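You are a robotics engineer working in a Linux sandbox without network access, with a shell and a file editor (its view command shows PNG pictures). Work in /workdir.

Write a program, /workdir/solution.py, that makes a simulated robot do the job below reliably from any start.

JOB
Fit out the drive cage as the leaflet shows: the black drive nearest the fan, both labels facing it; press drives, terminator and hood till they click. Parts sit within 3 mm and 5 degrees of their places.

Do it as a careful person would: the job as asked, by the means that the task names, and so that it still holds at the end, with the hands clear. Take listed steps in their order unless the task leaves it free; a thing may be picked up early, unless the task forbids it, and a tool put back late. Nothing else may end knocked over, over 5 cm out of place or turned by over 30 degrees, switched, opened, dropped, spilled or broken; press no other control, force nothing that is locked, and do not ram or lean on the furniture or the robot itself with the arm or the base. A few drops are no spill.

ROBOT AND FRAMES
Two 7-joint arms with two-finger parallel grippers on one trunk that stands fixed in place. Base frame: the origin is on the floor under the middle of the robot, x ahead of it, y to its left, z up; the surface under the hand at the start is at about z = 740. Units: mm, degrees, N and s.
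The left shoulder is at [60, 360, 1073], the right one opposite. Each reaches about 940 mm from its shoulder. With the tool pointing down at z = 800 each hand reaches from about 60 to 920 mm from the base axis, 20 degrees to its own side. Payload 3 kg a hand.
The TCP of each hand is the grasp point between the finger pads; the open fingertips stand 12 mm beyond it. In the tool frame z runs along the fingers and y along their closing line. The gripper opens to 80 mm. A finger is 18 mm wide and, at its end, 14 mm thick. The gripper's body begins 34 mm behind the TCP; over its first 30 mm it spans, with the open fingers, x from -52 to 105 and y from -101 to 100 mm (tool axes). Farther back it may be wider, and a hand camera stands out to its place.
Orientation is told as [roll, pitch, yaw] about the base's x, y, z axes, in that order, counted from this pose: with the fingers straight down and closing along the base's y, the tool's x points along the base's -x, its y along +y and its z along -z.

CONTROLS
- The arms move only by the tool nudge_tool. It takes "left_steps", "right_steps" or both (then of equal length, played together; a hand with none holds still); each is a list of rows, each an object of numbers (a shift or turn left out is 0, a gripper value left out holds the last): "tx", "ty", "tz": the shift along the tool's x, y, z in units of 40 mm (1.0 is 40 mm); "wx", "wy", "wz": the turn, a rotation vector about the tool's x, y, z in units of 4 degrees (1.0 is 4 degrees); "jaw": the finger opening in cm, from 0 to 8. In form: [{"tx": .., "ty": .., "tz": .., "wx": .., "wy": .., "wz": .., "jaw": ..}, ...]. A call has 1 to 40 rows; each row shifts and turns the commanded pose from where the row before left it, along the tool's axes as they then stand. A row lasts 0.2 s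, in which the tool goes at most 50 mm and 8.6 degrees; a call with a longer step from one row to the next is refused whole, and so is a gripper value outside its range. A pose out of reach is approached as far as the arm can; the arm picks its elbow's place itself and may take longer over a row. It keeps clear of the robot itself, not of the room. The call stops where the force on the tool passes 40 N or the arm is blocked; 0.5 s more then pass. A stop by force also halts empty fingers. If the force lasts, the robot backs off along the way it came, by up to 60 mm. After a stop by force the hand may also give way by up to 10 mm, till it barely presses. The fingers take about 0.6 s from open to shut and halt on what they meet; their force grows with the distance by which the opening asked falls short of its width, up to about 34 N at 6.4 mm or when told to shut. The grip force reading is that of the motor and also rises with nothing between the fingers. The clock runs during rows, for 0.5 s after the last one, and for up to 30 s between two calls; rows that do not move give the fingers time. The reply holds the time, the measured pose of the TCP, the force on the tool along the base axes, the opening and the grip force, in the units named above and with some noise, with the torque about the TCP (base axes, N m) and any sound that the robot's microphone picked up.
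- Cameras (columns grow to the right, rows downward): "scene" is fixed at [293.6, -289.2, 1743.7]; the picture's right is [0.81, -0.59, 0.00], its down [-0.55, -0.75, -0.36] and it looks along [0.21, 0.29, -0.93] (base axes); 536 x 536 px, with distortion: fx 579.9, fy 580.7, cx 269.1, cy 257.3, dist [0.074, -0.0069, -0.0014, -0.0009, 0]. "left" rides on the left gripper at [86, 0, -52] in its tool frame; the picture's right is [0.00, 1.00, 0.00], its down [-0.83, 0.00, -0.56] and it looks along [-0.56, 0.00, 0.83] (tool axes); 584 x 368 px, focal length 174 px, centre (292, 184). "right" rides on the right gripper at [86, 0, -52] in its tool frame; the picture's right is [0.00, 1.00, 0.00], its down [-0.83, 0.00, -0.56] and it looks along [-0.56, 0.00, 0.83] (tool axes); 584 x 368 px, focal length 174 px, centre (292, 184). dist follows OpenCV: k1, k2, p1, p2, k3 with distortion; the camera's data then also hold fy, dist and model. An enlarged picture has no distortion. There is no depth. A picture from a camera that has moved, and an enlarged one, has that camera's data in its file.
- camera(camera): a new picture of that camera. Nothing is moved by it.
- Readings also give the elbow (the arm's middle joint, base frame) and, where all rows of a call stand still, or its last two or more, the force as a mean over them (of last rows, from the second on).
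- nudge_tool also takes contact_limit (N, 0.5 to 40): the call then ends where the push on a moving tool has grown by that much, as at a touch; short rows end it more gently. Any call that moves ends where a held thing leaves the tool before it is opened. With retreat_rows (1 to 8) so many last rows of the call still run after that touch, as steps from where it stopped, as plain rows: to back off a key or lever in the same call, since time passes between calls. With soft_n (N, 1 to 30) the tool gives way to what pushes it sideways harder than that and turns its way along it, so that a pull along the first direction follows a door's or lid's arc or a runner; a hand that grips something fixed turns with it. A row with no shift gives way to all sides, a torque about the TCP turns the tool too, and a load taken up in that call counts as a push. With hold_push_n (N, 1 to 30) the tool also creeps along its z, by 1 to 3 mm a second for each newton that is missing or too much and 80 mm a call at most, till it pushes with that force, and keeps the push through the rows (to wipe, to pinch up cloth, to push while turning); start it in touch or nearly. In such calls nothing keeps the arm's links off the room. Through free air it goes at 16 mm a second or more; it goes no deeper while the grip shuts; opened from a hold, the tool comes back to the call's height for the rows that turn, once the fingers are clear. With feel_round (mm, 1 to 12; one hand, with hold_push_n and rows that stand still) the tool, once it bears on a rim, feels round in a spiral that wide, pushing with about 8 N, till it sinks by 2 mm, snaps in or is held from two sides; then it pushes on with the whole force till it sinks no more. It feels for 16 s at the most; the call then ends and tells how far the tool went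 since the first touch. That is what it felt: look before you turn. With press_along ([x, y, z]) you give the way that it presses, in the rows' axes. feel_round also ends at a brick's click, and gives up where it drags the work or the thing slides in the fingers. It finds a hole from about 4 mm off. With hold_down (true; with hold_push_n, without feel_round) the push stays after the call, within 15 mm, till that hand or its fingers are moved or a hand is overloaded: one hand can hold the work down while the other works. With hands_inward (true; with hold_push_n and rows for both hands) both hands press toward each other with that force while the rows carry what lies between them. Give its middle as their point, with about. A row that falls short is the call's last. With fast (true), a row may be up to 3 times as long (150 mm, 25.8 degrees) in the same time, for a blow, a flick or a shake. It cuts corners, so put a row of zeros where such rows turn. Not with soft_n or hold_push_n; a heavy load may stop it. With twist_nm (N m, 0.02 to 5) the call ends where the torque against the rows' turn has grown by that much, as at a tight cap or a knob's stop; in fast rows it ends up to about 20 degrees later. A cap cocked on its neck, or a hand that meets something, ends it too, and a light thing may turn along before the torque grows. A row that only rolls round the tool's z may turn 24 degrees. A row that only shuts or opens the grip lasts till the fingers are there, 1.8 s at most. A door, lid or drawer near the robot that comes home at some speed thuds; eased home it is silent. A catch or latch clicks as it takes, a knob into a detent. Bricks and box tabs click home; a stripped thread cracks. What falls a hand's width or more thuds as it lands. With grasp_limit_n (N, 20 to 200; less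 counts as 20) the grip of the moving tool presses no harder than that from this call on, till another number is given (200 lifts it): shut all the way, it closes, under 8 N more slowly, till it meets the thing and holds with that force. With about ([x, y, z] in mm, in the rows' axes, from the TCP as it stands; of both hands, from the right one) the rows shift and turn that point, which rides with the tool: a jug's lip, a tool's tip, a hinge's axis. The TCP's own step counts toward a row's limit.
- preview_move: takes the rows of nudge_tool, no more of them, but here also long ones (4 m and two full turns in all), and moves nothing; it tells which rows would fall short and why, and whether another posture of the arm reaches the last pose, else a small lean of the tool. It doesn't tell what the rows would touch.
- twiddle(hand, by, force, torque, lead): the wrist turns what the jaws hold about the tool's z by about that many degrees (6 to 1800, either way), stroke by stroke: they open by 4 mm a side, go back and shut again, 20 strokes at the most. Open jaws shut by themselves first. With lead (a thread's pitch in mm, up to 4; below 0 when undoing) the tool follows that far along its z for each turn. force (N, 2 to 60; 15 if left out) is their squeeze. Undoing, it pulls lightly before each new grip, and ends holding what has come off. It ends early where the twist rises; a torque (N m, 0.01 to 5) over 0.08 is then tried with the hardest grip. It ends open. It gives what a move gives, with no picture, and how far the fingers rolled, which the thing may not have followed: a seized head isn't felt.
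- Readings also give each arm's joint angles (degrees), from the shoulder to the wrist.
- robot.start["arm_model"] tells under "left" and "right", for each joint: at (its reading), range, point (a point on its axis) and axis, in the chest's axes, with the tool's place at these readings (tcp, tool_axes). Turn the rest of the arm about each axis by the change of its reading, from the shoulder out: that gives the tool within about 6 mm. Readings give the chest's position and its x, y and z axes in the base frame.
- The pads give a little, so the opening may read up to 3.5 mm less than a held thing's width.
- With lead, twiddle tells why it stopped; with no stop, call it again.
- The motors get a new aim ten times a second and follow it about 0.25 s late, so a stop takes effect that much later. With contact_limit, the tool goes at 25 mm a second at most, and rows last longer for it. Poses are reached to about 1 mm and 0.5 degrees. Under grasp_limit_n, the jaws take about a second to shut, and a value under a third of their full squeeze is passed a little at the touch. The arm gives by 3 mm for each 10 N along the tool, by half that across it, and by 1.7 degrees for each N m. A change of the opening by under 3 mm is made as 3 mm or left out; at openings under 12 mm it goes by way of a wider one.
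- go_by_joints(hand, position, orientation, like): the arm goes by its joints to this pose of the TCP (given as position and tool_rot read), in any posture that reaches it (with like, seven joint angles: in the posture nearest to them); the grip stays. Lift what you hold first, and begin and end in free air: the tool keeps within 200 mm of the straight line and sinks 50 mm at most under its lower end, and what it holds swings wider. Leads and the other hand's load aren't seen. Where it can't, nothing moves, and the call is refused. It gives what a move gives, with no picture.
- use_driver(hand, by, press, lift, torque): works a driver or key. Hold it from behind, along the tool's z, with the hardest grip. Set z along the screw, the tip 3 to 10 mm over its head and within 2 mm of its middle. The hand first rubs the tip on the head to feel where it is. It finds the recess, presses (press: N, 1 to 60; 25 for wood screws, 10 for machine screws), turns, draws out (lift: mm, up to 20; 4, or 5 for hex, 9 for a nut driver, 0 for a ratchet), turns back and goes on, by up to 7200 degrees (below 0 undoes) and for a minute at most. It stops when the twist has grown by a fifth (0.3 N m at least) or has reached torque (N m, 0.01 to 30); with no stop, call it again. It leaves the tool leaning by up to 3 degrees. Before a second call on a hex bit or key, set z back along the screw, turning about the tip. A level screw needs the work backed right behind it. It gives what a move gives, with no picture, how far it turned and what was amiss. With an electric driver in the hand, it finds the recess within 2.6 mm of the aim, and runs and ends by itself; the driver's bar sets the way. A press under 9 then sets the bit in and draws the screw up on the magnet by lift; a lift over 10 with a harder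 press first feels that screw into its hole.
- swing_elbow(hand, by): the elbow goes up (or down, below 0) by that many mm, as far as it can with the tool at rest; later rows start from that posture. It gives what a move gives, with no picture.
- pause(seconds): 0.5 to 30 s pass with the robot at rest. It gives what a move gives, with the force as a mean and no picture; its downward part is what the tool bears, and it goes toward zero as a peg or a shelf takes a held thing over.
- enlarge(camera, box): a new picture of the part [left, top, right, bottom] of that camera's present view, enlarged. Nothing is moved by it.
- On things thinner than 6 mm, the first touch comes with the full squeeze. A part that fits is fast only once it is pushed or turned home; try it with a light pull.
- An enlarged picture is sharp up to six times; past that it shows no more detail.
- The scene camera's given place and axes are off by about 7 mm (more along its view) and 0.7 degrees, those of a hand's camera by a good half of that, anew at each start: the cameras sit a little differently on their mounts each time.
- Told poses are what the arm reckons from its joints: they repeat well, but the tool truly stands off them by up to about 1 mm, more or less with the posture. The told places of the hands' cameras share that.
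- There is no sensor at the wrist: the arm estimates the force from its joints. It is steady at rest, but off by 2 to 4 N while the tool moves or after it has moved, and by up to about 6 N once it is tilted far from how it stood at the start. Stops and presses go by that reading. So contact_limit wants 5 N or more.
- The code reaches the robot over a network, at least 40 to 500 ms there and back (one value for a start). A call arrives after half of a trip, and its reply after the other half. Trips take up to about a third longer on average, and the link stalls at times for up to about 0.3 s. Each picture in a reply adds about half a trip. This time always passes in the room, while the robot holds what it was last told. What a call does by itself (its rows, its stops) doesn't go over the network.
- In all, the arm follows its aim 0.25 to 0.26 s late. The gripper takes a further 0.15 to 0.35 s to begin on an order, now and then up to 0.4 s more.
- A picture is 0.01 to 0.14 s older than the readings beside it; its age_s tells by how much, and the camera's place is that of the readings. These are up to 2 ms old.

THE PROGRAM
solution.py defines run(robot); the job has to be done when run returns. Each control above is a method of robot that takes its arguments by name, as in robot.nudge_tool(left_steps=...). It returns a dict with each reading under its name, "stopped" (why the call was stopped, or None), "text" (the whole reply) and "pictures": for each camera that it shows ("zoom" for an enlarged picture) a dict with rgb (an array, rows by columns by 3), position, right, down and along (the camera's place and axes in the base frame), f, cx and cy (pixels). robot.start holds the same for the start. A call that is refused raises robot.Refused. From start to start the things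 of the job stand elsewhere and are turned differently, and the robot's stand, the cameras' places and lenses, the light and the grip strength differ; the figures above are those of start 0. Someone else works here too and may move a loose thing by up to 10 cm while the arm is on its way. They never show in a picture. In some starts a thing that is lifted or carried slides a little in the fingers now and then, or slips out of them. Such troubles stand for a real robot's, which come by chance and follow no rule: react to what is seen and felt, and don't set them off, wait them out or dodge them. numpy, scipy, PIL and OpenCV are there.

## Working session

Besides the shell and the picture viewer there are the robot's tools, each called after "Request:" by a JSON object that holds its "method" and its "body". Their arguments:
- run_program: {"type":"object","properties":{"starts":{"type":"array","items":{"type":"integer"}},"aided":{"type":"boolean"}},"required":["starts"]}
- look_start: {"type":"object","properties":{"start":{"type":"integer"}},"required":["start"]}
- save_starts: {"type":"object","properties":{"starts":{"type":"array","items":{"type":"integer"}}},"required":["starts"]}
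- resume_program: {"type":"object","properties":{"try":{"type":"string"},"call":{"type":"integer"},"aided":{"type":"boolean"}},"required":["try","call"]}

Start 0 reads:
time: 0.0
left_position: [608.5, 136.0, 1073.5]
left_tool_rot: [0.0, 0.0, 0.0]
left_force: [0.0, 0.0, 0.0]
left_moment: [0.0, 0.0, 0.0]
left_width: 80.1
left_gripper_force: 0.2
left_joint angles: [17.8, 7.6, 4.6, 108.5, -0.7, 63.9, 22.7]
left_elbow: [175.0, 316.0, 1375.1]
right_position: [544.0, -348.7, 1112.7]
right_tool_rot: [0.0, 0.0, 0.0]
right_force: [0.0, 0.0, 0.0]
right_moment: [0.0, 0.0, 0.0]
right_width: 80.1
right_gripper_force: 0.2
right_joint angles: [2.0, -12.6, -0.7, 126.4, -0.2, 66.2, 1.4]
right_elbow: [72.0, -361.1, 1398.9]
chest position: [0.1, 0.1, 1073.0]
chest axes: [[1.0, 0.0, 0.0], [0.0, 1.0, 0.0], [0.0, 0.0, 1.0]]
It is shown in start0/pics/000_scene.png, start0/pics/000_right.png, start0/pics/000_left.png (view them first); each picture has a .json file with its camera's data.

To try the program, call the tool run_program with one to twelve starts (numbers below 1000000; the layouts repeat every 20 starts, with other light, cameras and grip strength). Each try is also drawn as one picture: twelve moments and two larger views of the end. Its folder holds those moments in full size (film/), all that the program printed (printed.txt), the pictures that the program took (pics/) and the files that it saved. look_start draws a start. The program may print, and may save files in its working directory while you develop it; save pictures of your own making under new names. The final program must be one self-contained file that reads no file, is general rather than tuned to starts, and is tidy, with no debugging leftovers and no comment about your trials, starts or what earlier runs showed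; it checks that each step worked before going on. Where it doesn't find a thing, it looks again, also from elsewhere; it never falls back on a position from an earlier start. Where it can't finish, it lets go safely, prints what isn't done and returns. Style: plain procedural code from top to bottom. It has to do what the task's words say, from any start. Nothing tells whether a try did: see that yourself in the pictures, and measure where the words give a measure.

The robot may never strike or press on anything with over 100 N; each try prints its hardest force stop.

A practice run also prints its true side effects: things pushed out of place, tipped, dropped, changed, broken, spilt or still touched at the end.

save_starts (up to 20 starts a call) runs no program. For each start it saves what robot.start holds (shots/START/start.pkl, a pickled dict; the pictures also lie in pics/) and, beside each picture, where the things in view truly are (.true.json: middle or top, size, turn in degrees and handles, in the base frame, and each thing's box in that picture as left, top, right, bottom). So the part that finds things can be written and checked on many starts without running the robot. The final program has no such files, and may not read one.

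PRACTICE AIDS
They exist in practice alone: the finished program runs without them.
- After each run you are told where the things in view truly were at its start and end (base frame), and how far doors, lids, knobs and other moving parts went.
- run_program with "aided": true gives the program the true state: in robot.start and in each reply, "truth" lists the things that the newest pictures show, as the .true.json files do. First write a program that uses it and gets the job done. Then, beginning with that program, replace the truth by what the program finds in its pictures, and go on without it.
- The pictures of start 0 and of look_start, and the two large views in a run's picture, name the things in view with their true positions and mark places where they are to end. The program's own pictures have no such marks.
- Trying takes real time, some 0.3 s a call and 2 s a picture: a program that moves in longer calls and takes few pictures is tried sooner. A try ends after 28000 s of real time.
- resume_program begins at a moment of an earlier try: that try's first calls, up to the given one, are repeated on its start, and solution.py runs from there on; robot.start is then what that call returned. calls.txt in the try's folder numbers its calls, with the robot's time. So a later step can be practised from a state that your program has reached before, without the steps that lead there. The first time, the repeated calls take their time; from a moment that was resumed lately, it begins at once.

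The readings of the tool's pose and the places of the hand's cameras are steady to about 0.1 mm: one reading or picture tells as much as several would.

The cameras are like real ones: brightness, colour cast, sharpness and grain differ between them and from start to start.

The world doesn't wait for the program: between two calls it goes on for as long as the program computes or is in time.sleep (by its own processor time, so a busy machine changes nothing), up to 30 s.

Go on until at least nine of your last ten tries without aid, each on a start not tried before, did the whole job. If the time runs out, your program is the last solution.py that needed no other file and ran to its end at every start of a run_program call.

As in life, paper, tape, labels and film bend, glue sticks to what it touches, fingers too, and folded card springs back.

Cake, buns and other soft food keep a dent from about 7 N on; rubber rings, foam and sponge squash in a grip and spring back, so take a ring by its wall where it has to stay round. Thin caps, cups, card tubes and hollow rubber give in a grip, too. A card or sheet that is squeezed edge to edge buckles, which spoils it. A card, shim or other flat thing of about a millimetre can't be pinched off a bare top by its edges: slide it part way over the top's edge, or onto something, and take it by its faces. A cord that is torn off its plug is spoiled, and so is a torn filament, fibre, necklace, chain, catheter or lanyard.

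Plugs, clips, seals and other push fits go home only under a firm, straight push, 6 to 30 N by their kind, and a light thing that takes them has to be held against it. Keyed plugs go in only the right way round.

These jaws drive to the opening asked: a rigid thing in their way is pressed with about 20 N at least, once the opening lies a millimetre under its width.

```bash
cd /workdir; ls -laR . | head -50; cat start0/pics/*.json; nproc; free -g; python3 -V
```

```text
.:
total 16
drwxr-xr-x  4 agent agent 4096 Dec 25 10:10 .
drwxr-xr-x 22 root  root  4096 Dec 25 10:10 ..
drwxr-xr-x  2 agent agent 4096 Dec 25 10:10 pics
drwxr-xr-x  3 agent agent 4096 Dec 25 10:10 start0

./pics:
total 8
drwxr-xr-x 2 agent agent 4096 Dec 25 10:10 .
drwxr-xr-x 4 agent agent 4096 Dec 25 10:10 ..

./start0:
total 12
drwxr-xr-x 3 agent agent 4096 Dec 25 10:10 .
drwxr-xr-x 4 agent agent 4096 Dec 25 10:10 ..
drwxr-xr-x 2 agent agent 4096 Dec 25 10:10 pics

./start0/pics:
total 948
drwxr-xr-x 2 agent agent   4096 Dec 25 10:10 .
drwxr-xr-x 3 agent agent   4096 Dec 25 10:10 ..
-rw-r--r-- 1 agent agent    194 Jan  1  1970 000_left.json
-rw-r--r-- 1 agent agent 276863 Jan  1  1970 000_left.png
-rw-r--r-- 1 agent agent    194 Jan  1  1970 000_right.json
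-rw-r--r-- 1 agent agent 290432 Jan  1  1970 000_right.png
-rw-r--r-- 1 agent agent    276 Jan  1  1970 000_scene.json
-rw-r--r-- 1 agent agent 378388 Jan  1  1970 000_scene.png
{"position": [521.7, 136.2, 1126.1], "right": [0.0014, 1.0, 0.0003], "down": [0.8263, -0.0013, 0.5633], "along": [0.5633, -0.0006, -0.8263], "f": 173.6, "cx": 292.0, "cy": 184.0, "age_s": 0.077}{"position": [458.5, -348.2, 1164.3], "right": [0.0007, 1.0, -0.0004], "down": [0.826, -0.0004, 0.5636], "along": [0.5636, -0.0007, -0.826], "f": 173.6, "cx": 292.0, "cy": 184.0, "age_s": 0.066}{"position": [293.6, -289.2, 1743.7], "right": [0.8066, -0.5911, 0.0], "down": [-0.5525, -0.7539, -0.3556], "along": [0.2102, 0.2868, -0.9347], "f": 579.9, "cx": 269.1, "cy": 257.3, "fy": 580.7, "dist": [0.074, -0.0069, -0.0014, -0.0009, 0], "model": "radial", "age_s": 0.094}2
               total        used        free      shared  buff/cache   available
Mem:               3           0           3           0           0           3
Swap:              0           0           0
Python 3.13.15
```

View /workdir/start0/pics/000_scene.png

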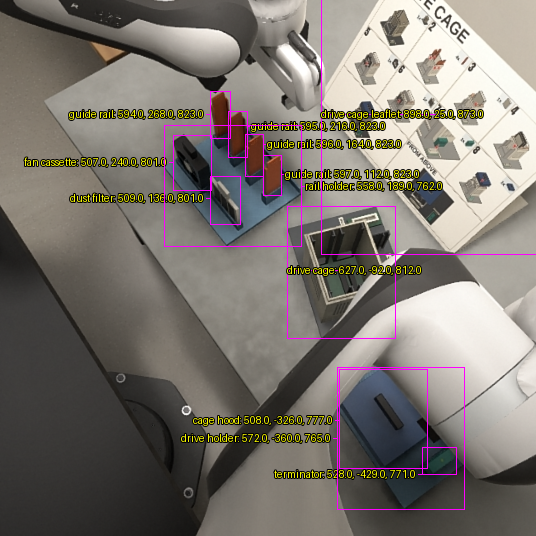

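View /workdir/start0/pics/000_right.png

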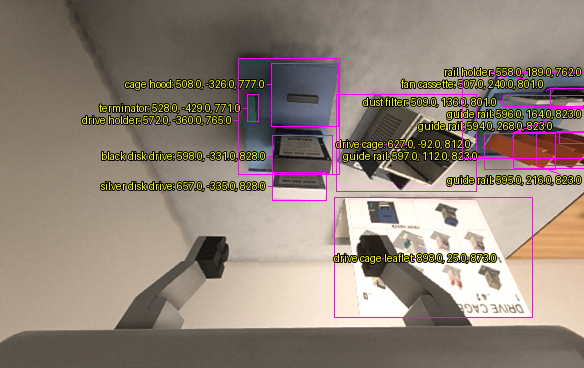

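View /workdir/start0/pics/000_left.png

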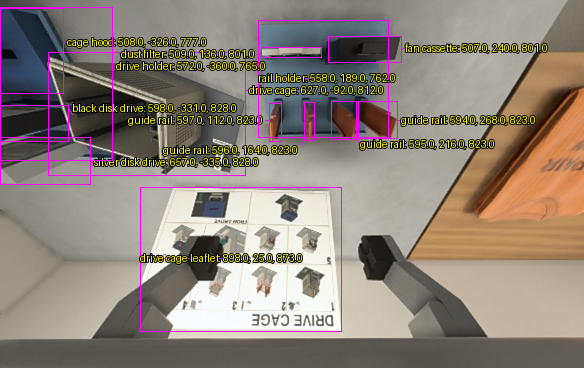

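Request:
{"method": "save_starts", "body": {"starts": [0,1,2,3,4,5,6,7,8,9,10,11,12,13,14,15,16,17,18,19]}}

```text
shots/0: start.pkl, pics/000_scene.true.json, pics/000_right.true.json, pics/000_left.true.json
shots/1: start.pkl, pics/000_scene.true.json, pics/000_right.true.json, pics/000_left.true.json
shots/2: start.pkl, pics/000_scene.true.json, pics/000_right.true.json, pics/000_left.true.json
shots/3: start.pkl, pics/000_scene.true.json, pics/000_right.true.json, pics/000_left.true.json
shots/4: start.pkl, pics/000_scene.true.json, pics/000_right.true.json, pics/000_left.true.json
shots/5: start.pkl, pics/000_scene.true.json, pics/000_right.true.json, pics/000_left.true.json
shots/6: start.pkl, pics/000_scene.true.json, pics/000_right.true.json, pics/000_left.true.json
shots/7: start.pkl, pics/000_scene.true.json, pics/000_right.true.json, pics/000_left.true.json
shots/8: start.pkl, pics/000_scene.true.json, pics/000_right.true.json, pics/000_left.true.json
shots/9: start.pkl, pics/000_scene.true.json, pics/000_right.true.json, pics/000_left.true.json
shots/10: start.pkl, pics/000_scene.true.json, pics/000_right.true.json, pics/000_left.true.json
shots/11: start.pkl, pics/000_scene.true.json, pics/000_right.true.json, pics/000_left.true.json
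shots/12: start.pkl, pics/000_scene.true.json, pics/000_right.true.json, pics/000_left.true.json
shots/13: start.pkl, pics/000_scene.true.json, pics/000_right.true.json, pics/000_left.true.json
shots/14: start.pkl, pics/000_scene.true.json, pics/000_right.true.json, pics/000_left.true.json
shots/15: start.pkl, pics/000_scene.true.json, pics/000_right.true.json, pics/000_left.true.json
shots/16: start.pkl, pics/000_scene.true.json, pics/000_right.true.json, pics/000_left.true.json
shots/17: start.pkl, pics/000_scene.true.json, pics/000_right.true.json, pics/000_left.true.json
shots/18: start.pkl, pics/000_scene.true.json, pics/000_right.true.json, pics/000_left.true.json
shots/19: start.pkl, pics/000_scene.true.json, pics/000_right.true.json, pics/000_left.true.json
```

```bash
cd /workdir; cat > solution.py <<'E'
import numpy as np
def run(robot):
    print(robot.start.keys())
    print(robot.start['text'])
    print(robot.start['arm_model'])
    print(robot.start.get('truth'))
    r=robot.enlarge(camera='scene',box=[320,0,536,260])
    print(r['text']); print({k:v for k,v in r['pictures']['zoom'].items() if k!='rgb'}, r['pictures']['zoom']['rgb'].shape)
    r=robot.enlarge(camera='left',box=[140,185,345,335])
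    print(r['text']); print({k:v for k,v in r['pictures']['zoom'].items() if k!='rgb'}, r['pictures']['zoom']['rgb'].shape)
    r=robot.enlarge(camera='scene',box=[285,200,405,340])
    r=robot.enlarge(camera='scene',box=[160,85,305,250])
    r=robot.enlarge(camera='right',box=[230,50,350,210])
E
```

```text
(no output)
```

Request:
{"method": "run_program", "body": {"starts": [0], "aided": true}}

```text
start 0: the program ran to its end; ended at 3 s after 5 calls; force stops 0; side effects: none; picture: runs/002_start0/film.png
truly, at the start (base frame, mm): drive cage middle [627.0, -92.0, 812.0], turned 69.0 degrees; guide rail middle [594.0, 268.0, 823.0], turned 91.0 degrees; guide rail middle [595.0, 216.0, 823.0], turned 91.0 degrees; guide rail middle [596.0, 164.0, 823.0], turned -89.0 degrees; guide rail middle [597.0, 112.0, 823.0], turned -89.0 degrees; fan cassette middle [507.0, 240.0, 801.0], turned -89.0 degrees; dust filter middle [509.0, 136.0, 801.0], turned -89.0 degrees; silver disk drive middle [657.0, -335.0, 828.0], turned -93.0 degrees; black disk drive middle [598.0, -331.0, 828.0], turned -93.0 degrees; terminator middle [528.0, -429.0, 771.0], turned -93.0 degrees; cage hood middle [508.0, -326.0, 777.0], turned -93.0 degrees; rail holder middle [558.0, 189.0, 762.0], turned -89.0 degrees; drive holder middle [572.0, -360.0, 765.0], turned -93.0 degrees; drive cage leaflet middle [898.0, 25.0, 873.0], turned -92.0 degrees
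truly, at the end (base frame, mm): drive cage middle [627.0, -92.0, 812.0], turned 69.0 degrees; guide rail middle [594.0, 268.0, 823.0], turned 91.0 degrees; guide rail middle [595.0, 216.0, 823.0], turned 91.0 degrees; guide rail middle [596.0, 164.0, 823.0], turned -89.0 degrees; guide rail middle [597.0, 112.0, 823.0], turned -89.0 degrees; fan cassette middle [507.0, 240.0, 801.0], turned -89.0 degrees; dust filter middle [509.0, 136.0, 801.0], turned -89.0 degrees; silver disk drive middle [657.0, -335.0, 828.0], turned -93.0 degrees; black disk drive middle [598.0, -331.0, 828.0], turned -93.0 degrees; terminator middle [528.0, -429.0, 771.0], turned -93.0 degrees; cage hood middle [508.0, -326.0, 777.0], turned -93.0 degrees; rail holder middle [558.0, 189.0, 762.0], turned -89.0 degrees; drive holder middle [572.0, -360.0, 765.0], turned -93.0 degrees; drive cage leaflet middle [898.0, 25.0, 873.0], turned -92.0 degrees
ilt': 0, 'foot_top_z': [740.0, 885.0]}, {'name': 'guide rail', 'centre': [594.0, 268.0, 823.0], 'size': [8.0, 33.0, 146.0], 'yaw': 91.0, 'tilt': 0, 'foot_top_z': [750.0, 896.0]}, {'name': 'guide rail', 'centre': [595.0, 216.0, 823.0], 'size': [8.0, 33.0, 146.0], 'yaw': 91.0, 'tilt': 0, 'foot_top_z': [750.0, 896.0]}, {'name': 'guide rail', 'centre': [596.0, 164.0, 823.0], 'size': [8.0, 33.0, 146.0], 'yaw': -89.0, 'tilt': 0, 'foot_top_z': [750.0, 896.0]}, {'name': 'guide rail', 'centre': [597.0, 112.0, 823.0], 'size': [8.0, 33.0, 146.0], 'yaw': -89.0, 'tilt': 0, 'foot_top_z': [750.0, 896.0]}, {'name': 'fan cassette', 'centre': [507.0, 240.0, 801.0], 'size': [80.0, 25.0, 102.0], 'yaw': -89.0, 'tilt': 0, 'foot_top_z': [750.0, 852.0]}, {'name': 'dust filter', 'centre': [509.0, 136.0, 801.0], 'size': [80.0, 6.0, 102.0], 'yaw': -89.0, 'tilt': 0, 'foot_top_z':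 [750.0, 852.0]}, {'name': 'silver disk drive', 'centre': [657.0, -335.0, 828.0], 'size': [102.0, 26.0, 154.0], 'yaw': -93.0, 'tilt': 0, 'foot_top_z': [751.0, 905.0]}, {'name': 'black disk drive', 'centre': [598.0, -331.0, 828.0], 'size': [102.0, 26.0, 154.0], 'yaw': -93.0, 'tilt': 0, 'foot_top_z': [751.0, 905.0]}, {'name': 'terminator', 'centre': [528.0, -429.0, 771.0], 'size': [16.0, 48.0, 39.0], 'yaw': -93.0, 'tilt': 0, 'foot_top_z': [752.0, 791.0]}, {'name': 'cage hood', 'centre': [508.0, -326.0, 777.0], 'size': [124.0, 107.0, 54.0], 'yaw': -93.0, 'tilt': 0, 'foot_top_z': [750.0, 804.0]}, {'name': 'rail holder', 'centre': [558.0, 189.0, 762.0], 'size': [210.0, 180.0, 44.0], 'yaw': -89.0, 'tilt': 0, 'foot_top_z': [740.0, 784.0]}, {'name': 'drive holder', 'centre': [572.0, -360.0, 765.0], 'size': [200.0, 250.0, 50.0], 'yaw': -93.0, 'tilt': 0, 'foot_top_z': [740.0, 790.0]}, {'name': 'drive cage leaflet', 'centre': [898.0, 25.0, 873.0], 'size': [420.0, 193.0, 265.0], 'yaw': -92.0, 'tilt': 0, 'foot_top_z': [740.0, 1005.0]}]
2.10 times; it has an f, cx and cy of its own
{'position': array([ 293.6, -289.2, 1743.7]), 'right': array([ 0.8066, -0.5911,  0.    ]), 'down': array([-0.5525, -0.7539, -0.3556]), 'along': array([ 0.2102,  0.2868, -0.9347]), 'f': 1215.5, 'cx': -43.7, 'cy': 530.0, 'age_s': 0.077} (536, 536, 3)
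2.45 times; it has an f, cx and cy of its own
{'position': array([ 521.7,  136.2, 1126.1]), 'right': array([1.4e-03, 1.0e+00, 3.0e-04]), 'down': array([ 0.8263, -0.0013,  0.5632]), 'along': array([ 5.632e-01, -6.000e-04, -8.263e-01]), 'f': 426.0, 'cx': 413.4, 'cy': -2.5, 'age_s': 0.088} (368, 584, 3)
```

```bash
cd /workdir; ls -R runs | head -50; cat runs/002_start0/printed.txt | cut -c1-3000; cat runs/002_start0/calls.txt; ls -R shots/0; cat shots/0/pics/000_left.true.json
```

```text
runs:
002_start0

runs/002_start0:
calls.txt
film
film.png
pics
printed.txt
solution.py

runs/002_start0/film:
00_0s.png
01_0s.png
02_0s.png
03_0s.png
04_0s.png
05_0s.png
06_3s.png
07_3s.png
08_3s.png
09_3s.png
10_3s.png
11_3s.png

runs/002_start0/pics:
000_left.json
000_left.png
000_right.json
000_right.png
000_scene.json
000_scene.png
001_zoom.json
001_zoom.png
002_zoom.json
002_zoom.png
003_zoom.json
003_zoom.png
004_zoom.json
004_zoom.png
005_zoom.json
005_zoom.png
dict_keys(['stopped', 'text', 'time', 'left_position', 'left_tool_rot', 'left_force', 'left_moment', 'left_width', 'left_gripper_force', 'left_joint angles', 'left_elbow', 'right_position', 'right_tool_rot', 'right_force', 'right_moment', 'right_width', 'right_gripper_force', 'right_joint angles', 'right_elbow', 'chest position', 'chest axes', 'truth', 'pictures', 'arm_model'])
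time: 0.0
left_position: [608.5, 136.0, 1073.5]
left_tool_rot: [0.0, 0.0, 0.0]
left_force: [0.0, 0.0, 0.0]
left_moment: [0.0, 0.0, 0.0]
left_width: 80.1
left_gripper_force: 0.2
left_joint angles: [17.8, 7.6, 4.6, 108.5, -0.7, 63.9, 22.7]
left_elbow: [175.0, 316.0, 1375.1]
right_position: [544.0, -348.7, 1112.7]
right_tool_rot: [0.0, 0.0, 0.0]
right_force: [0.0, 0.0, 0.0]
right_moment: [0.0, 0.0, 0.0]
right_width: 80.1
right_gripper_force: 0.2
right_joint angles: [2.0, -12.6, -0.7, 126.4, -0.2, 66.2, 1.4]
right_elbow: [72.0, -361.1, 1398.9]
chest position: [0.1, 0.1, 1073.0]
chest axes: [[1.0, 0.0, 0.0], [0.0, 1.0, 0.0], [0.0, 0.0, 1.0]]
{'left': {'at': [17.83, 7.61, 4.59, 108.53, -0.68, 63.9, 22.66], 'range': [[-164.0, 164.0], [-99.0, 99.0], [-164.0, 164.0], [6.0, 174.0], [-164.0, 164.0], [-33.0, 179.0], [-209.0, 119.0]], 'point': [[60.0, 360.0, 0.0], [60.0, 360.0, 0.0], [99.8, 347.2, 313.2], [175.4, 316.0, 302.3], [527.4, 169.9, 207.4], [527.4, 169.9, 207.4], [608.6, 136.0, 100.4]], 'axis': [[0.0, 0.0, -1.0], [0.3061, 0.952, 0.0], [-0.126, 0.0405, -0.9912], [0.3807, 0.9247, -0.0106], [-0.8286, 0.3461, 0.4401], [0.3855, 0.9227, 0.0001], [0.0001, -0.0002, 1.0]], 'slides': [False, False, False, False, False, False, False], 'tcp': [608.6, 136.0, 0.4], 'tool_axes': [[-1.0, 0.0003, 0.0001], [0.0003, 1.0, 0.0002], [-0.0001, 0.0002, -1.0]]}, 'right': {'at': [2.05, -12.58, -0.68, 126.41, -0.17, 66.15, 1.44], 'range': [[-164.0, 164.0], [-99.0, 99.0], [-164.0, 164.0], [6.0, 174.0], [-164.0, 164.0], [-33.0, 179.0], [-209.0, 119.0]], 'point': [[60.0, -360.0, 0.0], [60.0, -360.0, 0.0], [-8.8, -362.5, 308.4], [71.7, -360.6, 326.4], [456.2, -351.0, 246.7], [456.2, -351.0, 246.7], [544.2, -348.8, 139.8]], 'axis': [[0.0, 0.0, 1.0], [-0.0357, 0.9994, 0.0], [-0.2177, -0.0078, 0.976], [-0.0242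, 0.9997, 0.0026], [0.9145, 0.0232, -0.404], [-0.0254, 0.9997, -0.0001], [0.0004, -0.0001, -1.0]], 'slides': [False, False, False, False, False, False, False], 'tcp': [544.2, -348.8, 39.8], 'tool_axes': [[-1.0, -0.0003, -0.0004], [-0.0003, 1.0, -0.0001], [0.0004, -0.0001, -1.0]]}}
[{'name': 'drive cage', 'centre': [627.0, -92.0, 812.0], 'size': [220.0, 178.0, 145.0], 'yaw': 69.0, 'tilt': 0, 'foot_top_z': [740.0, 885.0]}, {'name': 'guide rail', 'centre': [594.0, 268.0, 823.0], 'size': [8.0, 33.0, 146.0], 'yaw': 91.0, 'tilt': 0, 'foot_top_z': [750.0, 896.0]}, {'name': 'guide rail', 'centre': [595.0, 216.0, 823.0], 'size': [8.0, 33.0, 146.0], 'yaw': 91.0, 'tilt': 0, 'foot_top_z': [750.0, 896.0]}, {'name': 'guide rail', 'centre': [596.0, 164.0, 823.0], 'size': [8.0, 33.0, 146.0], 'yaw': -89.0, 'tilt': 0, 'foot_top_z': [750.0, 896.0]}, {'name': 'guide rail', 'centre': [597.0, 112.0, 823.0], 'size': [8.0, 33.0, 146.0], 'yaw': -89.0, 'tilt': 0, 'foot_top_z': [750.0, 896.0]}, {'name': 'fan cassette', 'centre': [507.0, 240.0, 801.0], 'size': [80.0, 25.0, 102.0], 'yaw': -89.0, 'tilt': 0, 'foot_top_z': [750.0, 852.0]}, {'name': 'dust filter', 'centre': [509.0, 136.0, 801.0], 'size': [80.0, 6.0, 102.0], 'yaw': -89.0, 'tilt': 0, 'foot_top_z': [750.0, 852.0]}, {'name': 'silver disk drive', 'centre': [657.0, -335.0, 828.0], 'size': [102.0, 26.0, 154.0], 'yaw': -93.0, 'tilt': 0, 'foot_top_z': [751.0, 905.0]}, {'name': 'black disk drive', 'centre': [598.0, -331.0, 828.0], 'size': [102.0, 26.0, 154.0], 'yaw': -93.0, 'tilt': 0, 'foot_top_z': [751.0, 905.0]}, {'name': 'terminator', 'centre': [528.0, -429.0, 771.0], 'size': [16.0, 48.0, 39.0], 'yaw': -93.0, 'tilt': 0, 'foot_top_z': [752.0, 791.0]}, {'name': 'cage hood', 'centre': [508.0, -326.0, 777.0], 'size': [124.0, 107.0, 54.0], 'yaw': -93.0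, 'tilt': 0, 'foot_top_z': [750.0, 804.0]}, {'name': 'rail holder', 'centre': [558.0, 189.0, 762.0], 'size': [210.0, 180.0, 44.0], 'yaw': -89.0, 'tilt': 0, 'foot_top_z': [740.0, 784.0]}, {'name': 'drive holder', 'centre': [572.0, -360.0, 765.0], 'size': [200.0, 250.0, 50.0], 'yaw': -93.0, 'tilt': 0, 'foot_top_z': [740.0, 790.0]}, {'name': 'drive cage leaflet', 'centre': [898.0, 25.0, 873.0], 'size': [420.0, 193.0, 265.0], 'yaw': -92.0, 'tilt': 0, 'foot_top_z': [740.0, 1005.0]}]
2.10 times; it has an f, cx and cy of its own
{'position': array([ 293.6, -289.2, 1743.7]), 'right': array([ 0.8066, -0.5911,  0.    ]), 'down': array([-0.5525, -0.7539, -0.3556]), 'along': array([ 0.2102,  0.2868, -0.9347]), 'f': 1215.5, 'cx': -43.7, 'cy': 530.0, 'age_s': 0.077} (536, 536, 3)
2.45 times; it has an f, cx and cy of its own
{'position': array([ 521.7,  136.2, 1126.1]), 'right': array([1.4e-03, 1.0e+00, 3.0e-04]), 'down': array([ 0.8263, -0.0013,  0.5632]), 'along': array([ 5.632e-01, -6.000e-04, -8.263e-01]), 'f': 426.0, 'cx': 413.4, 'cy': -2.5, 'age_s': 0.088} (368, 584, 3)
1 0.2 s enlarge
2 1.0 s enlarge
3 1.7 s enlarge
4 2.4 s enlarge
5 3.0 s enlarge
shots/0:
pics
start.pkl

shots/0/pics:
000_left.json
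000_left.png
000_left.true.json
000_right.json
000_right.png
000_right.true.json
000_scene.json
000_scene.png
000_scene.true.json
{"time_s": 0.0, "things": [{"name": "drive cage", "centre": [627.0, -92.0, 812.0], "size": [220.0, 178.0, 145.0], "yaw": 69.0, "tilt": 0, "foot_top_z": [740.0, 885.0], "box": [48, 52, 245, 175]}, {"name": "guide rail", "centre": [594.0, 268.0, 823.0], "size": [8.0, 33.0, 146.0], "yaw": 91.0, "tilt": 0, "foot_top_z": [750.0, 896.0], "box": [358, 101, 397, 138]}, {"name": "guide rail", "centre": [595.0, 216.0, 823.0], "size": [8.0, 33.0, 146.0], "yaw": 91.0, "tilt": 0, "foot_top_z": [750.0, 896.0], "box": [331, 101, 356, 139]}, {"name": "guide rail", "centre": [596.0, 164.0, 823.0], "size": [8.0, 33.0, 146.0], "yaw": -89.0, "tilt": 0, "foot_top_z": [750.0, 896.0], "box": [304, 102, 314, 140]}, {"name": "guide rail", "centre": [597.0, 112.0, 823.0], "size": [8.0, 33.0, 146.0], "yaw": -89.0, "tilt": 0, "foot_top_z": [750.0, 896.0], "box": [269, 103, 281, 141]}, {"name": "fan cassette", "centre": [507.0, 240.0, 801.0], "size": [80.0, 25.0, 102.0], "yaw": -89.0, "tilt": 0, "foot_top_z": [750.0, 852.0], "box": [328, 36, 401, 62]}, {"name": "dust filter", "centre": [509.0, 136.0, 801.0], "size": [80.0, 6.0, 102.0], "yaw": -89.0, "tilt": 0, "foot_top_z": [750.0, 852.0], "box": [261, 47, 321, 57]}, {"name": "silver disk drive", "centre": [657.0, -335.0, 828.0], "size": [102.0, 26.0, 154.0], "yaw": -93.0, "tilt": 0, "foot_top_z": [751.0, 905.0], "box": [0, 137, 90, 184]}, {"name": "black disk drive", "centre": [598.0, -331.0, 828.0], "size": [102.0, 26.0, 154.0], "yaw": -93.0, "tilt": 0, "foot_top_z": [751.0, 905.0], "box": [0, 105, 68, 141]}, {"name": "terminator", "centre": [528.0, -429.0, 771.0], "size": [16.0, 48.0, 39.0], "yaw": -93.0, "tilt": 0, "foot_top_z":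 [752.0, 791.0]}, {"name": "cage hood", "centre": [508.0, -326.0, 777.0], "size": [124.0, 107.0, 54.0], "yaw": -93.0, "tilt": 0, "foot_top_z": [750.0, 804.0], "box": [0, 8, 63, 93]}, {"name": "rail holder", "centre": [558.0, 189.0, 762.0], "size": [210.0, 180.0, 44.0], "yaw": -89.0, "tilt": 0, "foot_top_z": [740.0, 784.0], "box": [258, 20, 388, 137]}, {"name": "drive holder", "centre": [572.0, -360.0, 765.0], "size": [200.0, 250.0, 50.0], "yaw": -93.0, "tilt": 0, "foot_top_z": [740.0, 790.0], "box": [0, 7, 112, 160]}, {"name": "drive cage leaflet", "centre": [898.0, 25.0, 873.0], "size": [420.0, 193.0, 265.0], "yaw": -92.0, "tilt": 0, "foot_top_z": [740.0, 1005.0], "box": [140, 187, 341, 331]}]}
```

View /workdir/runs/002_start0/film.png

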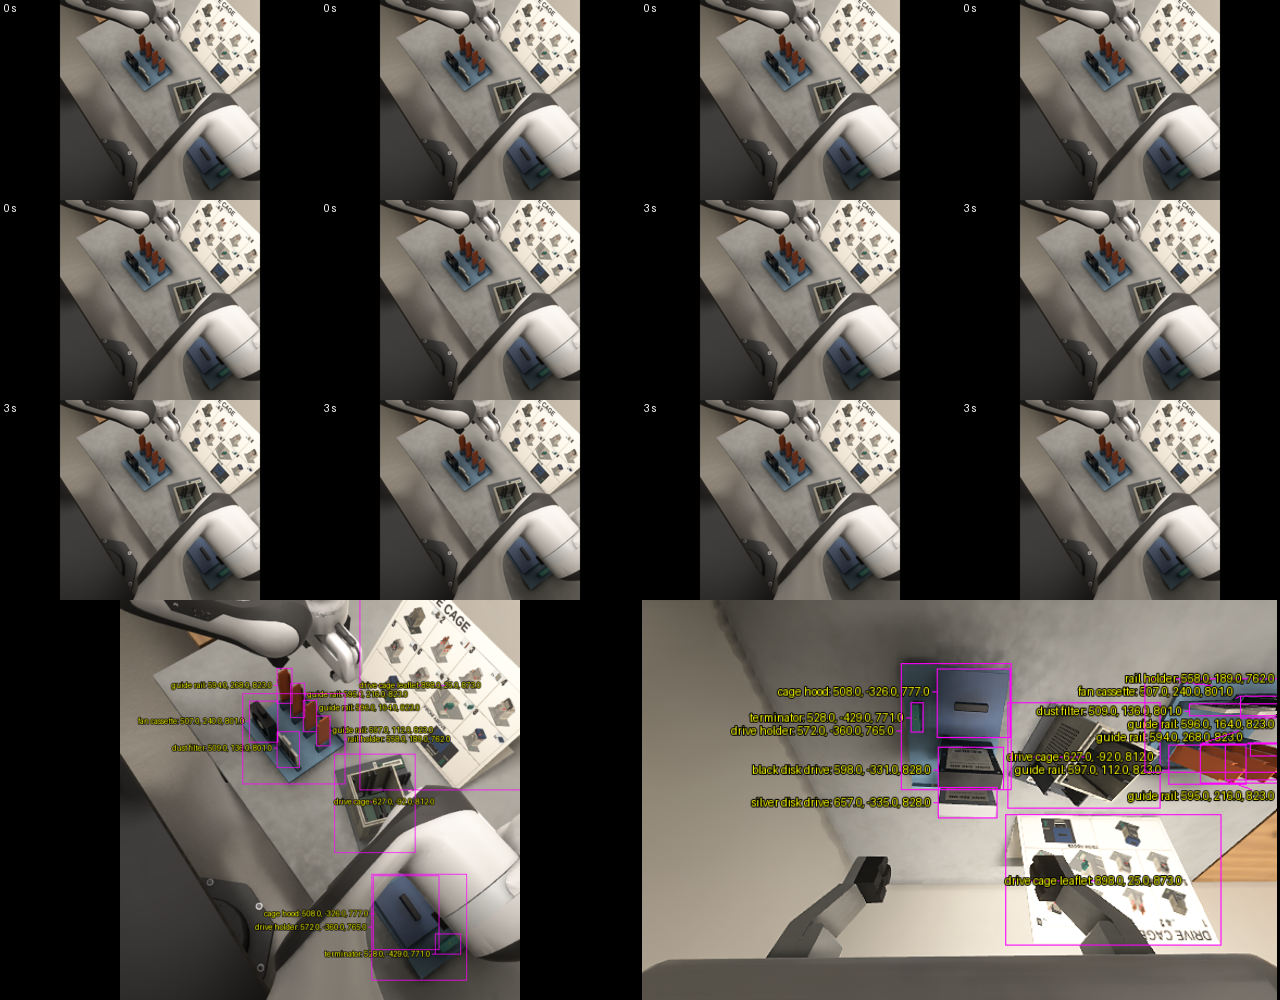

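View /workdir/runs/002_start0/pics/001_zoom.png

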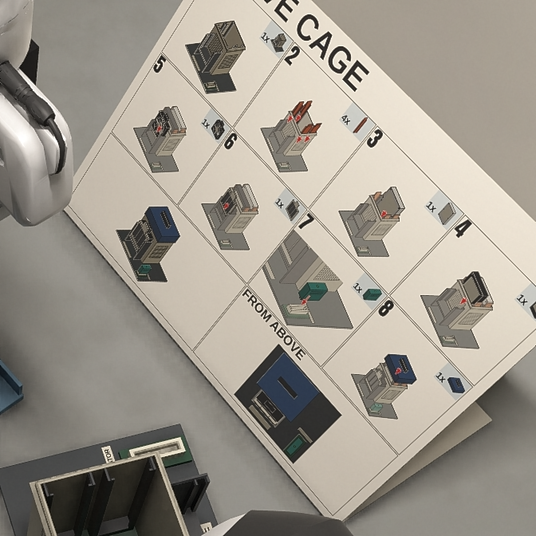

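View /workdir/runs/002_start0/pics/003_zoom.png

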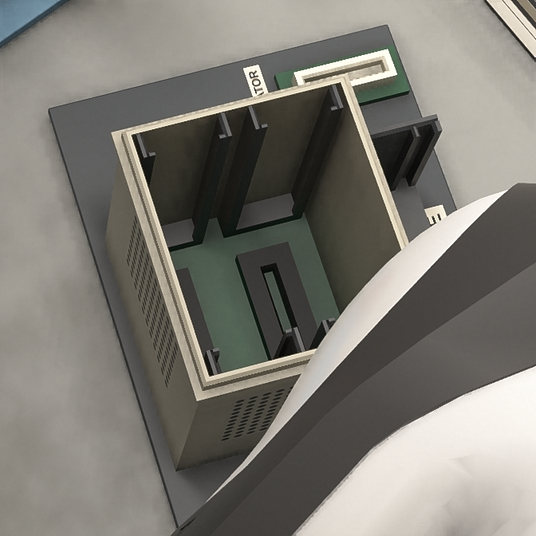

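View /workdir/runs/002_start0/pics/004_zoom.png

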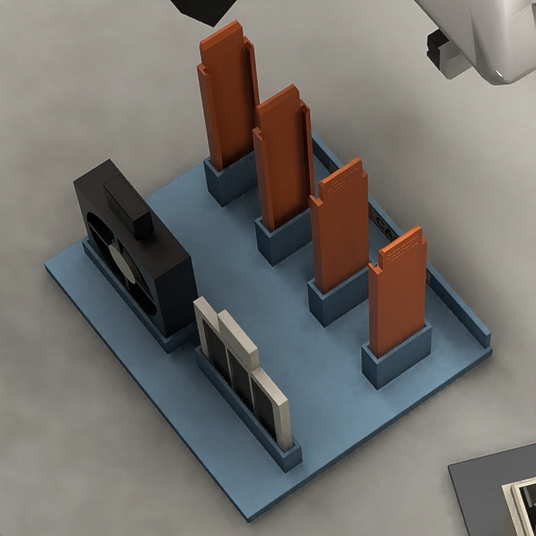

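```bash
cd /workdir; cat > t.py <<'E'
import json,glob
for s in range(20):
    d={}
    for c in ['scene','left','right']:
        for t in json.load(open(f'shots/{s}/pics/000_{c}.true.json'))['things']:
            d[(t['name'],tuple(t['centre']))]=t
    print(s,' | '.join(f"{k[0].replace('disk drive','').replace('guide ','')} {int(k[1][0])},{int(k[1][1])},{int(k[1][2])} {int(t['yaw'])}" for k,t in d.items()))
import pickle
for s in range(20):
    st=pickle.load(open(f'shots/{s}/start.pkl','rb'))
    print(s,st['left_position'],st['right_position'],st['left_tool_rot'],st['right_tool_rot'],st['chest position'],st['pictures']['scene']['position'],st['pictures']['left']['f'],st['pictures']['right']['f'], [k for k in st['pictures']['left'] if k not in('rgb','position','right','down','along','f','cx','cy','age_s')])
E
python3 t.py
```

```text
0 drive cage 627,-92,812 69 | rail 594,268,823 91 | rail 595,216,823 91 | rail 596,164,823 -89 | rail 597,112,823 -89 | fan cassette 507,240,801 -89 | dust filter 509,136,801 -89 | silver  657,-335,828 -93 | black  598,-331,828 -93 | terminator 528,-429,771 -93 | cage hood 508,-326,777 -93 | rail holder 558,189,762 -89 | drive holder 572,-360,765 -93 | drive cage leaflet 898,25,873 -92
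1 drive cage 674,-81,812 -91 | rail 714,266,823 83 | rail 708,215,823 83 | rail 701,163,823 -97 | rail 695,112,823 -97 | fan cassette 623,251,801 -97 | dust filter 611,148,801 -97 | silver  742,-290,828 -79 | black  683,-302,828 -79 | terminator 640,-415,771 -79 | cage hood 557,-288,775 -79 | drive holder 665,-336,765 -79 | rail holder 667,194,762 -97
2 drive cage 693,-99,812 -84 | rail 708,218,823 90 | rail 708,166,823 90 | rail 708,114,823 -90 | rail 708,62,823 -90 | fan cassette 620,192,801 -90 | dust filter 620,88,801 -90 | silver  740,-354,828 -97 | black  681,-346,828 -97 | terminator 605,-440,771 -97 | cage hood 536,-333,777 72 | rail holder 670,140,762 -90 | drive holder 653,-373,765 -97
3 drive cage 727,29,812 74 | rail 708,368,823 90 | rail 708,316,823 90 | rail 708,264,823 -90 | rail 708,212,823 -90 | fan cassette 620,342,801 -90 | dust filter 620,238,801 -90 | silver  774,-200,828 -85 | black  714,-206,828 -85 | terminator 660,-314,771 -85 | cage hood 625,-214,777 -85 | drive holder 693,-238,765 -85
4 drive cage 574,-129,812 -163 | rail 592,218,823 89 | rail 591,166,823 89 | rail 590,114,823 -91 | rail 589,62,823 -91 | fan cassette 504,194,801 -91 | dust filter 502,90,801 -91 | silver  645,-357,828 -95 | black  585,-352,828 -95 | terminator 513,-449,771 -95 | cage hood 461,-342,777 13 | drive holder 559,-380,765 -95 | rail holder 553,140,762 -91
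5 drive cage 759,-144,812 -12 | rail 753,218,823 88 | rail 751,166,823 88 | rail 749,114,823 -92 | rail 747,62,823 -92 | fan cassette 664,196,801 -92 | dust filter 660,92,801 -92 | silver  806,-376,828 -86 | black  747,-380,828 -86 | terminator 690,-487,771 -86 | cage hood 629,-379,777 105 | rail holder 712,142,762 -92 | drive holder 725,-412,765 -86
6 drive cage 605,-65,812 -7 | rail 594,316,823 80 | rail 585,265,823 80 | rail 575,214,823 -100 | rail 566,162,823 -100 | fan cassette 503,306,801 -100 | dust filter 484,204,801 -100 | silver  636,-258,828 -90 | black  576,-258,828 -90 | terminator 511,-360,771 -90 | cage hood 486,-257,777 -90 | rail holder 543,246,762 -100 | drive holder 551,-288,765 -90 | drive cage leaflet 897,-48,873 -89
7 drive cage 580,-42,812 -99 | rail 608,318,823 90 | rail 608,266,823 90 | rail 608,214,823 -90 | rail 608,162,823 -90 | fan cassette 481,262,801 102 | dust filter 520,188,801 -90 | silver  663,-272,828 -85 | black  604,-277,828 -85 | terminator 549,-384,771 -85 | cage hood 458,-262,775 175 | drive holder 582,-309,765 -85 | rail holder 570,240,762 -90 | drive cage leaflet 920,-82,873 -93
8 drive cage 652,-72,812 -78 | rail 652,268,823 81 | rail 643,217,823 81 | rail 635,166,823 -99 | rail 627,114,823 -99 | fan cassette 561,257,801 -99 | dust filter 544,154,801 -99 | silver  685,-308,828 -90 | black  625,-308,828 -90 | terminator 562,-411,771 -90 | cage hood 515,-303,777 111 | drive holder 601,-339,765 -90
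9 drive cage 619,10,812 158 | rail 586,368,823 95 | rail 591,316,823 95 | rail 596,264,823 -85 | rail 601,213,823 -85 | fan cassette 501,334,801 -85 | dust filter 511,230,801 -85 | silver  650,-221,828 -86 | black  590,-225,828 -86 | terminator 534,-332,771 -86 | cage hood 500,-245,777 95 | drive holder 568,-257,765 -86 | rail holder 556,287,762 -85 | drive cage leaflet 915,122,873 -91
10 drive cage 621,80,812 -101 | rail 630,420,823 97 | rail 636,369,823 97 | rail 642,317,823 -83 | rail 648,265,823 -83 | fan cassette 545,384,801 -83 | dust filter 557,281,801 -83 | silver  718,-146,828 -85 | black  658,-151,828 -85 | terminator 603,-258,771 -85 | cage hood 528,-116,775 -175 | rail holder 601,339,762 -83 | drive holder 636,-183,765 -85
11 drive cage 682,-85,812 8 | rail 653,220,823 86 | rail 649,168,823 86 | rail 646,116,823 -94 | rail 642,64,823 -94 | fan cassette 563,200,801 -94 | dust filter 556,96,801 -94 | silver  685,-320,828 -93 | black  625,-317,828 -93 | terminator 556,-416,771 -93 | cage hood 535,-313,777 -93 | drive holder 599,-346,765 -93 | rail holder 610,145,762 -94
12 drive cage 712,-90,812 119 | rail 718,266,823 88 | rail 716,214,823 88 | rail 714,162,823 -92 | rail 712,110,823 -92 | fan cassette 629,243,801 -92 | dust filter 625,139,801 -92 | silver  743,-316,828 -87 | black  683,-318,828 -87 | terminator 624,-423,771 -87 | cage hood 559,-319,777 161 | drive holder 660,-350,765 -87
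13 drive cage 585,55,812 94 | rail 587,417,823 78 | rail 577,366,823 78 | rail 566,315,823 -102 | rail 555,264,823 -102 | fan cassette 496,409,801 -102 | dust filter 474,308,801 -102 | silver  653,-173,828 -85 | black  593,-179,828 -85 | terminator 539,-286,771 -85 | cage hood 446,-193,777 -118 | rail holder 534,348,762 -102 | drive holder 572,-211,765 -85
14 drive cage 579,-59,812 164 | rail 587,270,823 88 | rail 586,218,823 88 | rail 584,166,823 -92 | rail 583,114,823 -92 | fan cassette 499,246,801 -92 | dust filter 496,142,801 -92 | silver  650,-324,828 -88 | black  591,-326,828 -88 | terminator 530,-430,771 -88 | cage hood 445,-301,774 53 | drive holder 568,-357,765 -88 | rail holder 547,193,762 -92
15 drive cage 590,28,812 -19 | rail 617,359,823 70 | rail 599,311,823 70 | rail 581,262,823 -110 | rail 563,213,823 -110 | fan cassette 563,369,801 78 | dust filter 490,268,801 -110 | silver  660,-206,828 -83 | black  600,-213,828 -83 | terminator 548,-321,771 -83 | cage hood 511,-223,777 -83 | drive holder 580,-245,765 -83 | rail holder 555,299,762 -110
16 drive cage 559,-38,812 122 | rail 557,310,823 87 | rail 555,258,823 87 | rail 553,206,823 -93 | rail 550,154,823 -93 | fan cassette 468,288,801 -93 | dust filter 463,184,801 -93 | silver  605,-269,828 -85 | black  545,-274,828 -85 | terminator 491,-382,771 -85 | cage hood 455,-283,777 -85 | drive holder 524,-306,765 -85 | rail holder 516,234,762 -93 | drive cage leaflet 874,-47,873 -91
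17 drive cage 541,-72,812 -98 | rail 540,270,823 88 | rail 538,218,823 88 | rail 536,166,823 -92 | rail 534,114,823 -92 | fan cassette 451,247,801 -92 | dust filter 447,143,801 -92 | silver  618,-339,828 -93 | black  558,-335,828 -93 | terminator 489,-434,771 -93 | cage hood 436,-280,775 179 | rail holder 499,193,762 -92 | drive holder 532,-364,765 -93 | drive cage leaflet 851,-72,873 -81
18 drive cage 612,-24,812 156 | rail 584,312,823 81 | rail 576,260,823 81 | rail 568,209,823 -99 | rail 560,157,823 -99 | fan cassette 493,300,801 -99 | dust filter 477,197,801 -99 | silver  664,-271,828 -91 | black  604,-270,828 -91 | terminator 538,-371,771 -91 | cage hood 446,-278,776 -97 | drive holder 580,-300,765 -91 | rail holder 535,240,762 -99
19 drive cage 698,-92,812 104 | rail 693,268,823 77 | rail 682,217,823 77 | rail 670,166,823 -103 | rail 659,115,823 -103 | fan cassette 602,262,801 -103 | dust filter 579,160,801 -103 | silver  741,-322,828 -94 | black  681,-318,828 -94 | terminator 610,-415,771 -94 | cage hood 552,-322,777 -173 | drive holder 655,-346,765 -94 | rail holder 639,200,762 -103
0 [608.5, 136.0, 1073.5] [544.0, -348.7, 1112.7] [0.0, 0.0, 0.0] [0.0, 0.0, 0.0] [0.1, 0.1, 1073.0] [ 293.6 -289.2 1743.7] 173.6 173.6 []
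1 [617.2, 271.3, 1071.8] [596.3, -278.2, 1051.3] [0.0, 0.1, 0.1] [0.0, 0.0, 0.1] [0.0, 0.0, 1073.0] [ 498.8  -14.9 1775.8] 173.6 173.6 []
2 [638.7, 137.4, 1049.5] [497.4, -307.7, 1028.8] [0.0, 0.0, 0.0] [0.0, 0.0, 0.0] [-0.1, 0.1, 1072.9] [ 494.1 -279.6 1772.1] 173.6 173.6 []
3 [343.3, 669.7, 1045.5] [606.7, -173.4, 1053.4] [0.0, 0.0, 0.1] [0.0, 0.0, 0.0] [0.2, 0.1, 1072.9] [ 447.   950.6 1590.9] 173.6 173.6 []
4 [594.5, 179.8, 1091.5] [451.1, -321.0, 1025.4] [0.0, 0.0, 0.1] [-0.1, 0.0, 0.1] [0.0, -0.1, 1072.9] [ 366.1  620.9 1373.1] 173.6 173.6 []
5 [611.4, 170.6, 1030.4] [581.5, -369.6, 1103.9] [0.0, 0.0, 0.0] [0.1, 0.0, 0.0] [0.0, 0.1, 1072.8] [ 524.7  -25.5 1765.5] 173.6 173.6 []
6 [622.0, 281.7, 1035.4] [609.1, -276.8, 1051.1] [0.0, 0.0, 0.1] [0.1, 0.0, -0.1] [0.0, 0.0, 1073.1] [ 273.3  -64.5 1751.9] 173.6 173.6 []
7 [508.3, 226.9, 1105.5] [613.8, -269.6, 1034.2] [0.0, 0.1, 0.0] [0.0, -0.1, 0.0] [0.1, -0.1, 1072.8] [ -55.   720.4 2207.6] 173.6 173.6 []
8 [382.6, 629.3, 1016.4] [603.6, -280.3, 1101.2] [0.0, 0.1, 0.0] [0.0, 0.0, 0.1] [0.1, -0.1, 1072.9] [ 162.1  603.1 1718.3] 173.6 173.6 []
9 [549.6, 312.4, 1073.6] [645.5, -158.1, 1039.4] [0.0, 0.1, 0.0] [0.0, 0.0, 0.0] [0.1, -0.1, 1072.8] [-128.7  834.6 1534.8] 173.6 173.6 []
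10 [454.4, 287.2, 1052.3] [496.8, -151.5, 1088.6] [0.0, 0.0, 0.0] [0.0, 0.0, 0.1] [-0.1, -0.2, 1072.9] [ 266.5  690.6 1905.3] 173.6 173.6 []
11 [630.2, 162.2, 1121.6] [541.6, -264.0, 1089.1] [0.0, 0.0, 0.0] [0.0, 0.0, 0.0] [0.2, -0.2, 1073.1] [ 486.6  586.4 1391.1] 173.6 173.6 []
12 [390.0, 619.8, 1056.1] [450.7, -293.0, 1083.0] [0.0, 0.1, 0.0] [0.0, 0.0, 0.1] [-0.3, 0.1, 1073.1] [ -85.4  -13.4 1500.5] 173.6 173.6 []
13 [468.8, 313.7, 1033.6] [406.1, -60.9, 1048.4] [0.0, -0.1, 0.0] [0.0, 0.0, 0.1] [0.0, -0.1, 1073.0] [ 510.8  680.1 1570.6] 173.6 173.6 []
14 [638.2, 179.6, 1060.8] [439.3, -285.0, 1032.9] [0.0, 0.0, 0.1] [0.0, 0.0, 0.0] [-0.1, 0.1, 1072.9] [ 258.5 -433.  2065.1] 173.6 173.6 []
15 [519.9, 359.3, 1115.5] [517.4, -150.1, 1088.0] [0.0, 0.0, -0.1] [0.0, 0.0, 0.0] [0.1, 0.1, 1072.9] [ 118.3  632.5 1408. ] 173.6 173.6 []
16 [601.2, 242.4, 1091.6] [585.3, -217.9, 1049.7] [0.0, -0.1, 0.1] [0.0, 0.0, 0.0] [0.0, -0.0, 1073.0] [ 259.6    3.9 1754.9] 173.6 173.6 []
17 [494.0, 187.3, 1013.4] [529.4, -240.8, 1083.3] [0.0, 0.0, -0.1] [0.0, -0.1, -0.1] [0.0, -0.0, 1073.1] [ -74.5   -9.4 1516.6] 173.6 173.6 []
18 [502.3, 201.3, 1115.6] [512.7, -281.9, 1038.9] [0.0, 0.0, 0.1] [0.0, 0.0, 0.0] [0.1, 0.1, 1072.9] [ 386.   979.9 1580.6] 173.6 173.6 []
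19 [616.7, 204.0, 1121.3] [600.3, -258.1, 1065.3] [0.0, 0.1, 0.0] [-0.1, -0.2, -0.1] [-0.0, 0.0, 1072.9] [ 307.1 -594.3 1515.3] 173.6 173.6 []
```

```bash
cd /workdir; mkdir -p v; cat > t.py <<'E'
import pickle,cv2,numpy as np
ims=[]
for s in range(20):
    st=pickle.load(open(f'shots/{s}/start.pkl','rb'))
    im=st['pictures']['scene']['rgb'][:,:,::-1].copy()
    print(im.shape,st['pictures']['scene']['f'],end='; ')
    im=cv2.resize(im,(380,380),interpolation=cv2.INTER_AREA)
    cv2.putText(im,str(s),(5,25),0,0.9,(0,255,255),2)
    ims.append(im)
cv2.imwrite('v/m.png',np.vstack([np.hstack(ims[i*5:i*5+5]) for i in range(4)]))
E
python3 t.py
```

```text
(536, 536, 3) 579.9; (536, 536, 3) 521.5; (536, 536, 3) 476.1; (536, 536, 3) 730.5; (536, 536, 3) 504.9; (536, 536, 3) 497.2; (536, 536, 3) 559.8; (536, 536, 3) 730.5; (536, 536, 3) 730.5; (536, 536, 3) 730.5; (536, 536, 3) 730.5; (536, 536, 3) 503.4; (536, 536, 3) 217.1; (536, 536, 3) 462.9; (536, 536, 3) 702.3; (536, 536, 3) 604.0; (536, 536, 3) 554.7; (536, 536, 3) 217.6; (536, 536, 3) 730.5; (536, 536, 3) 623.0; 
```

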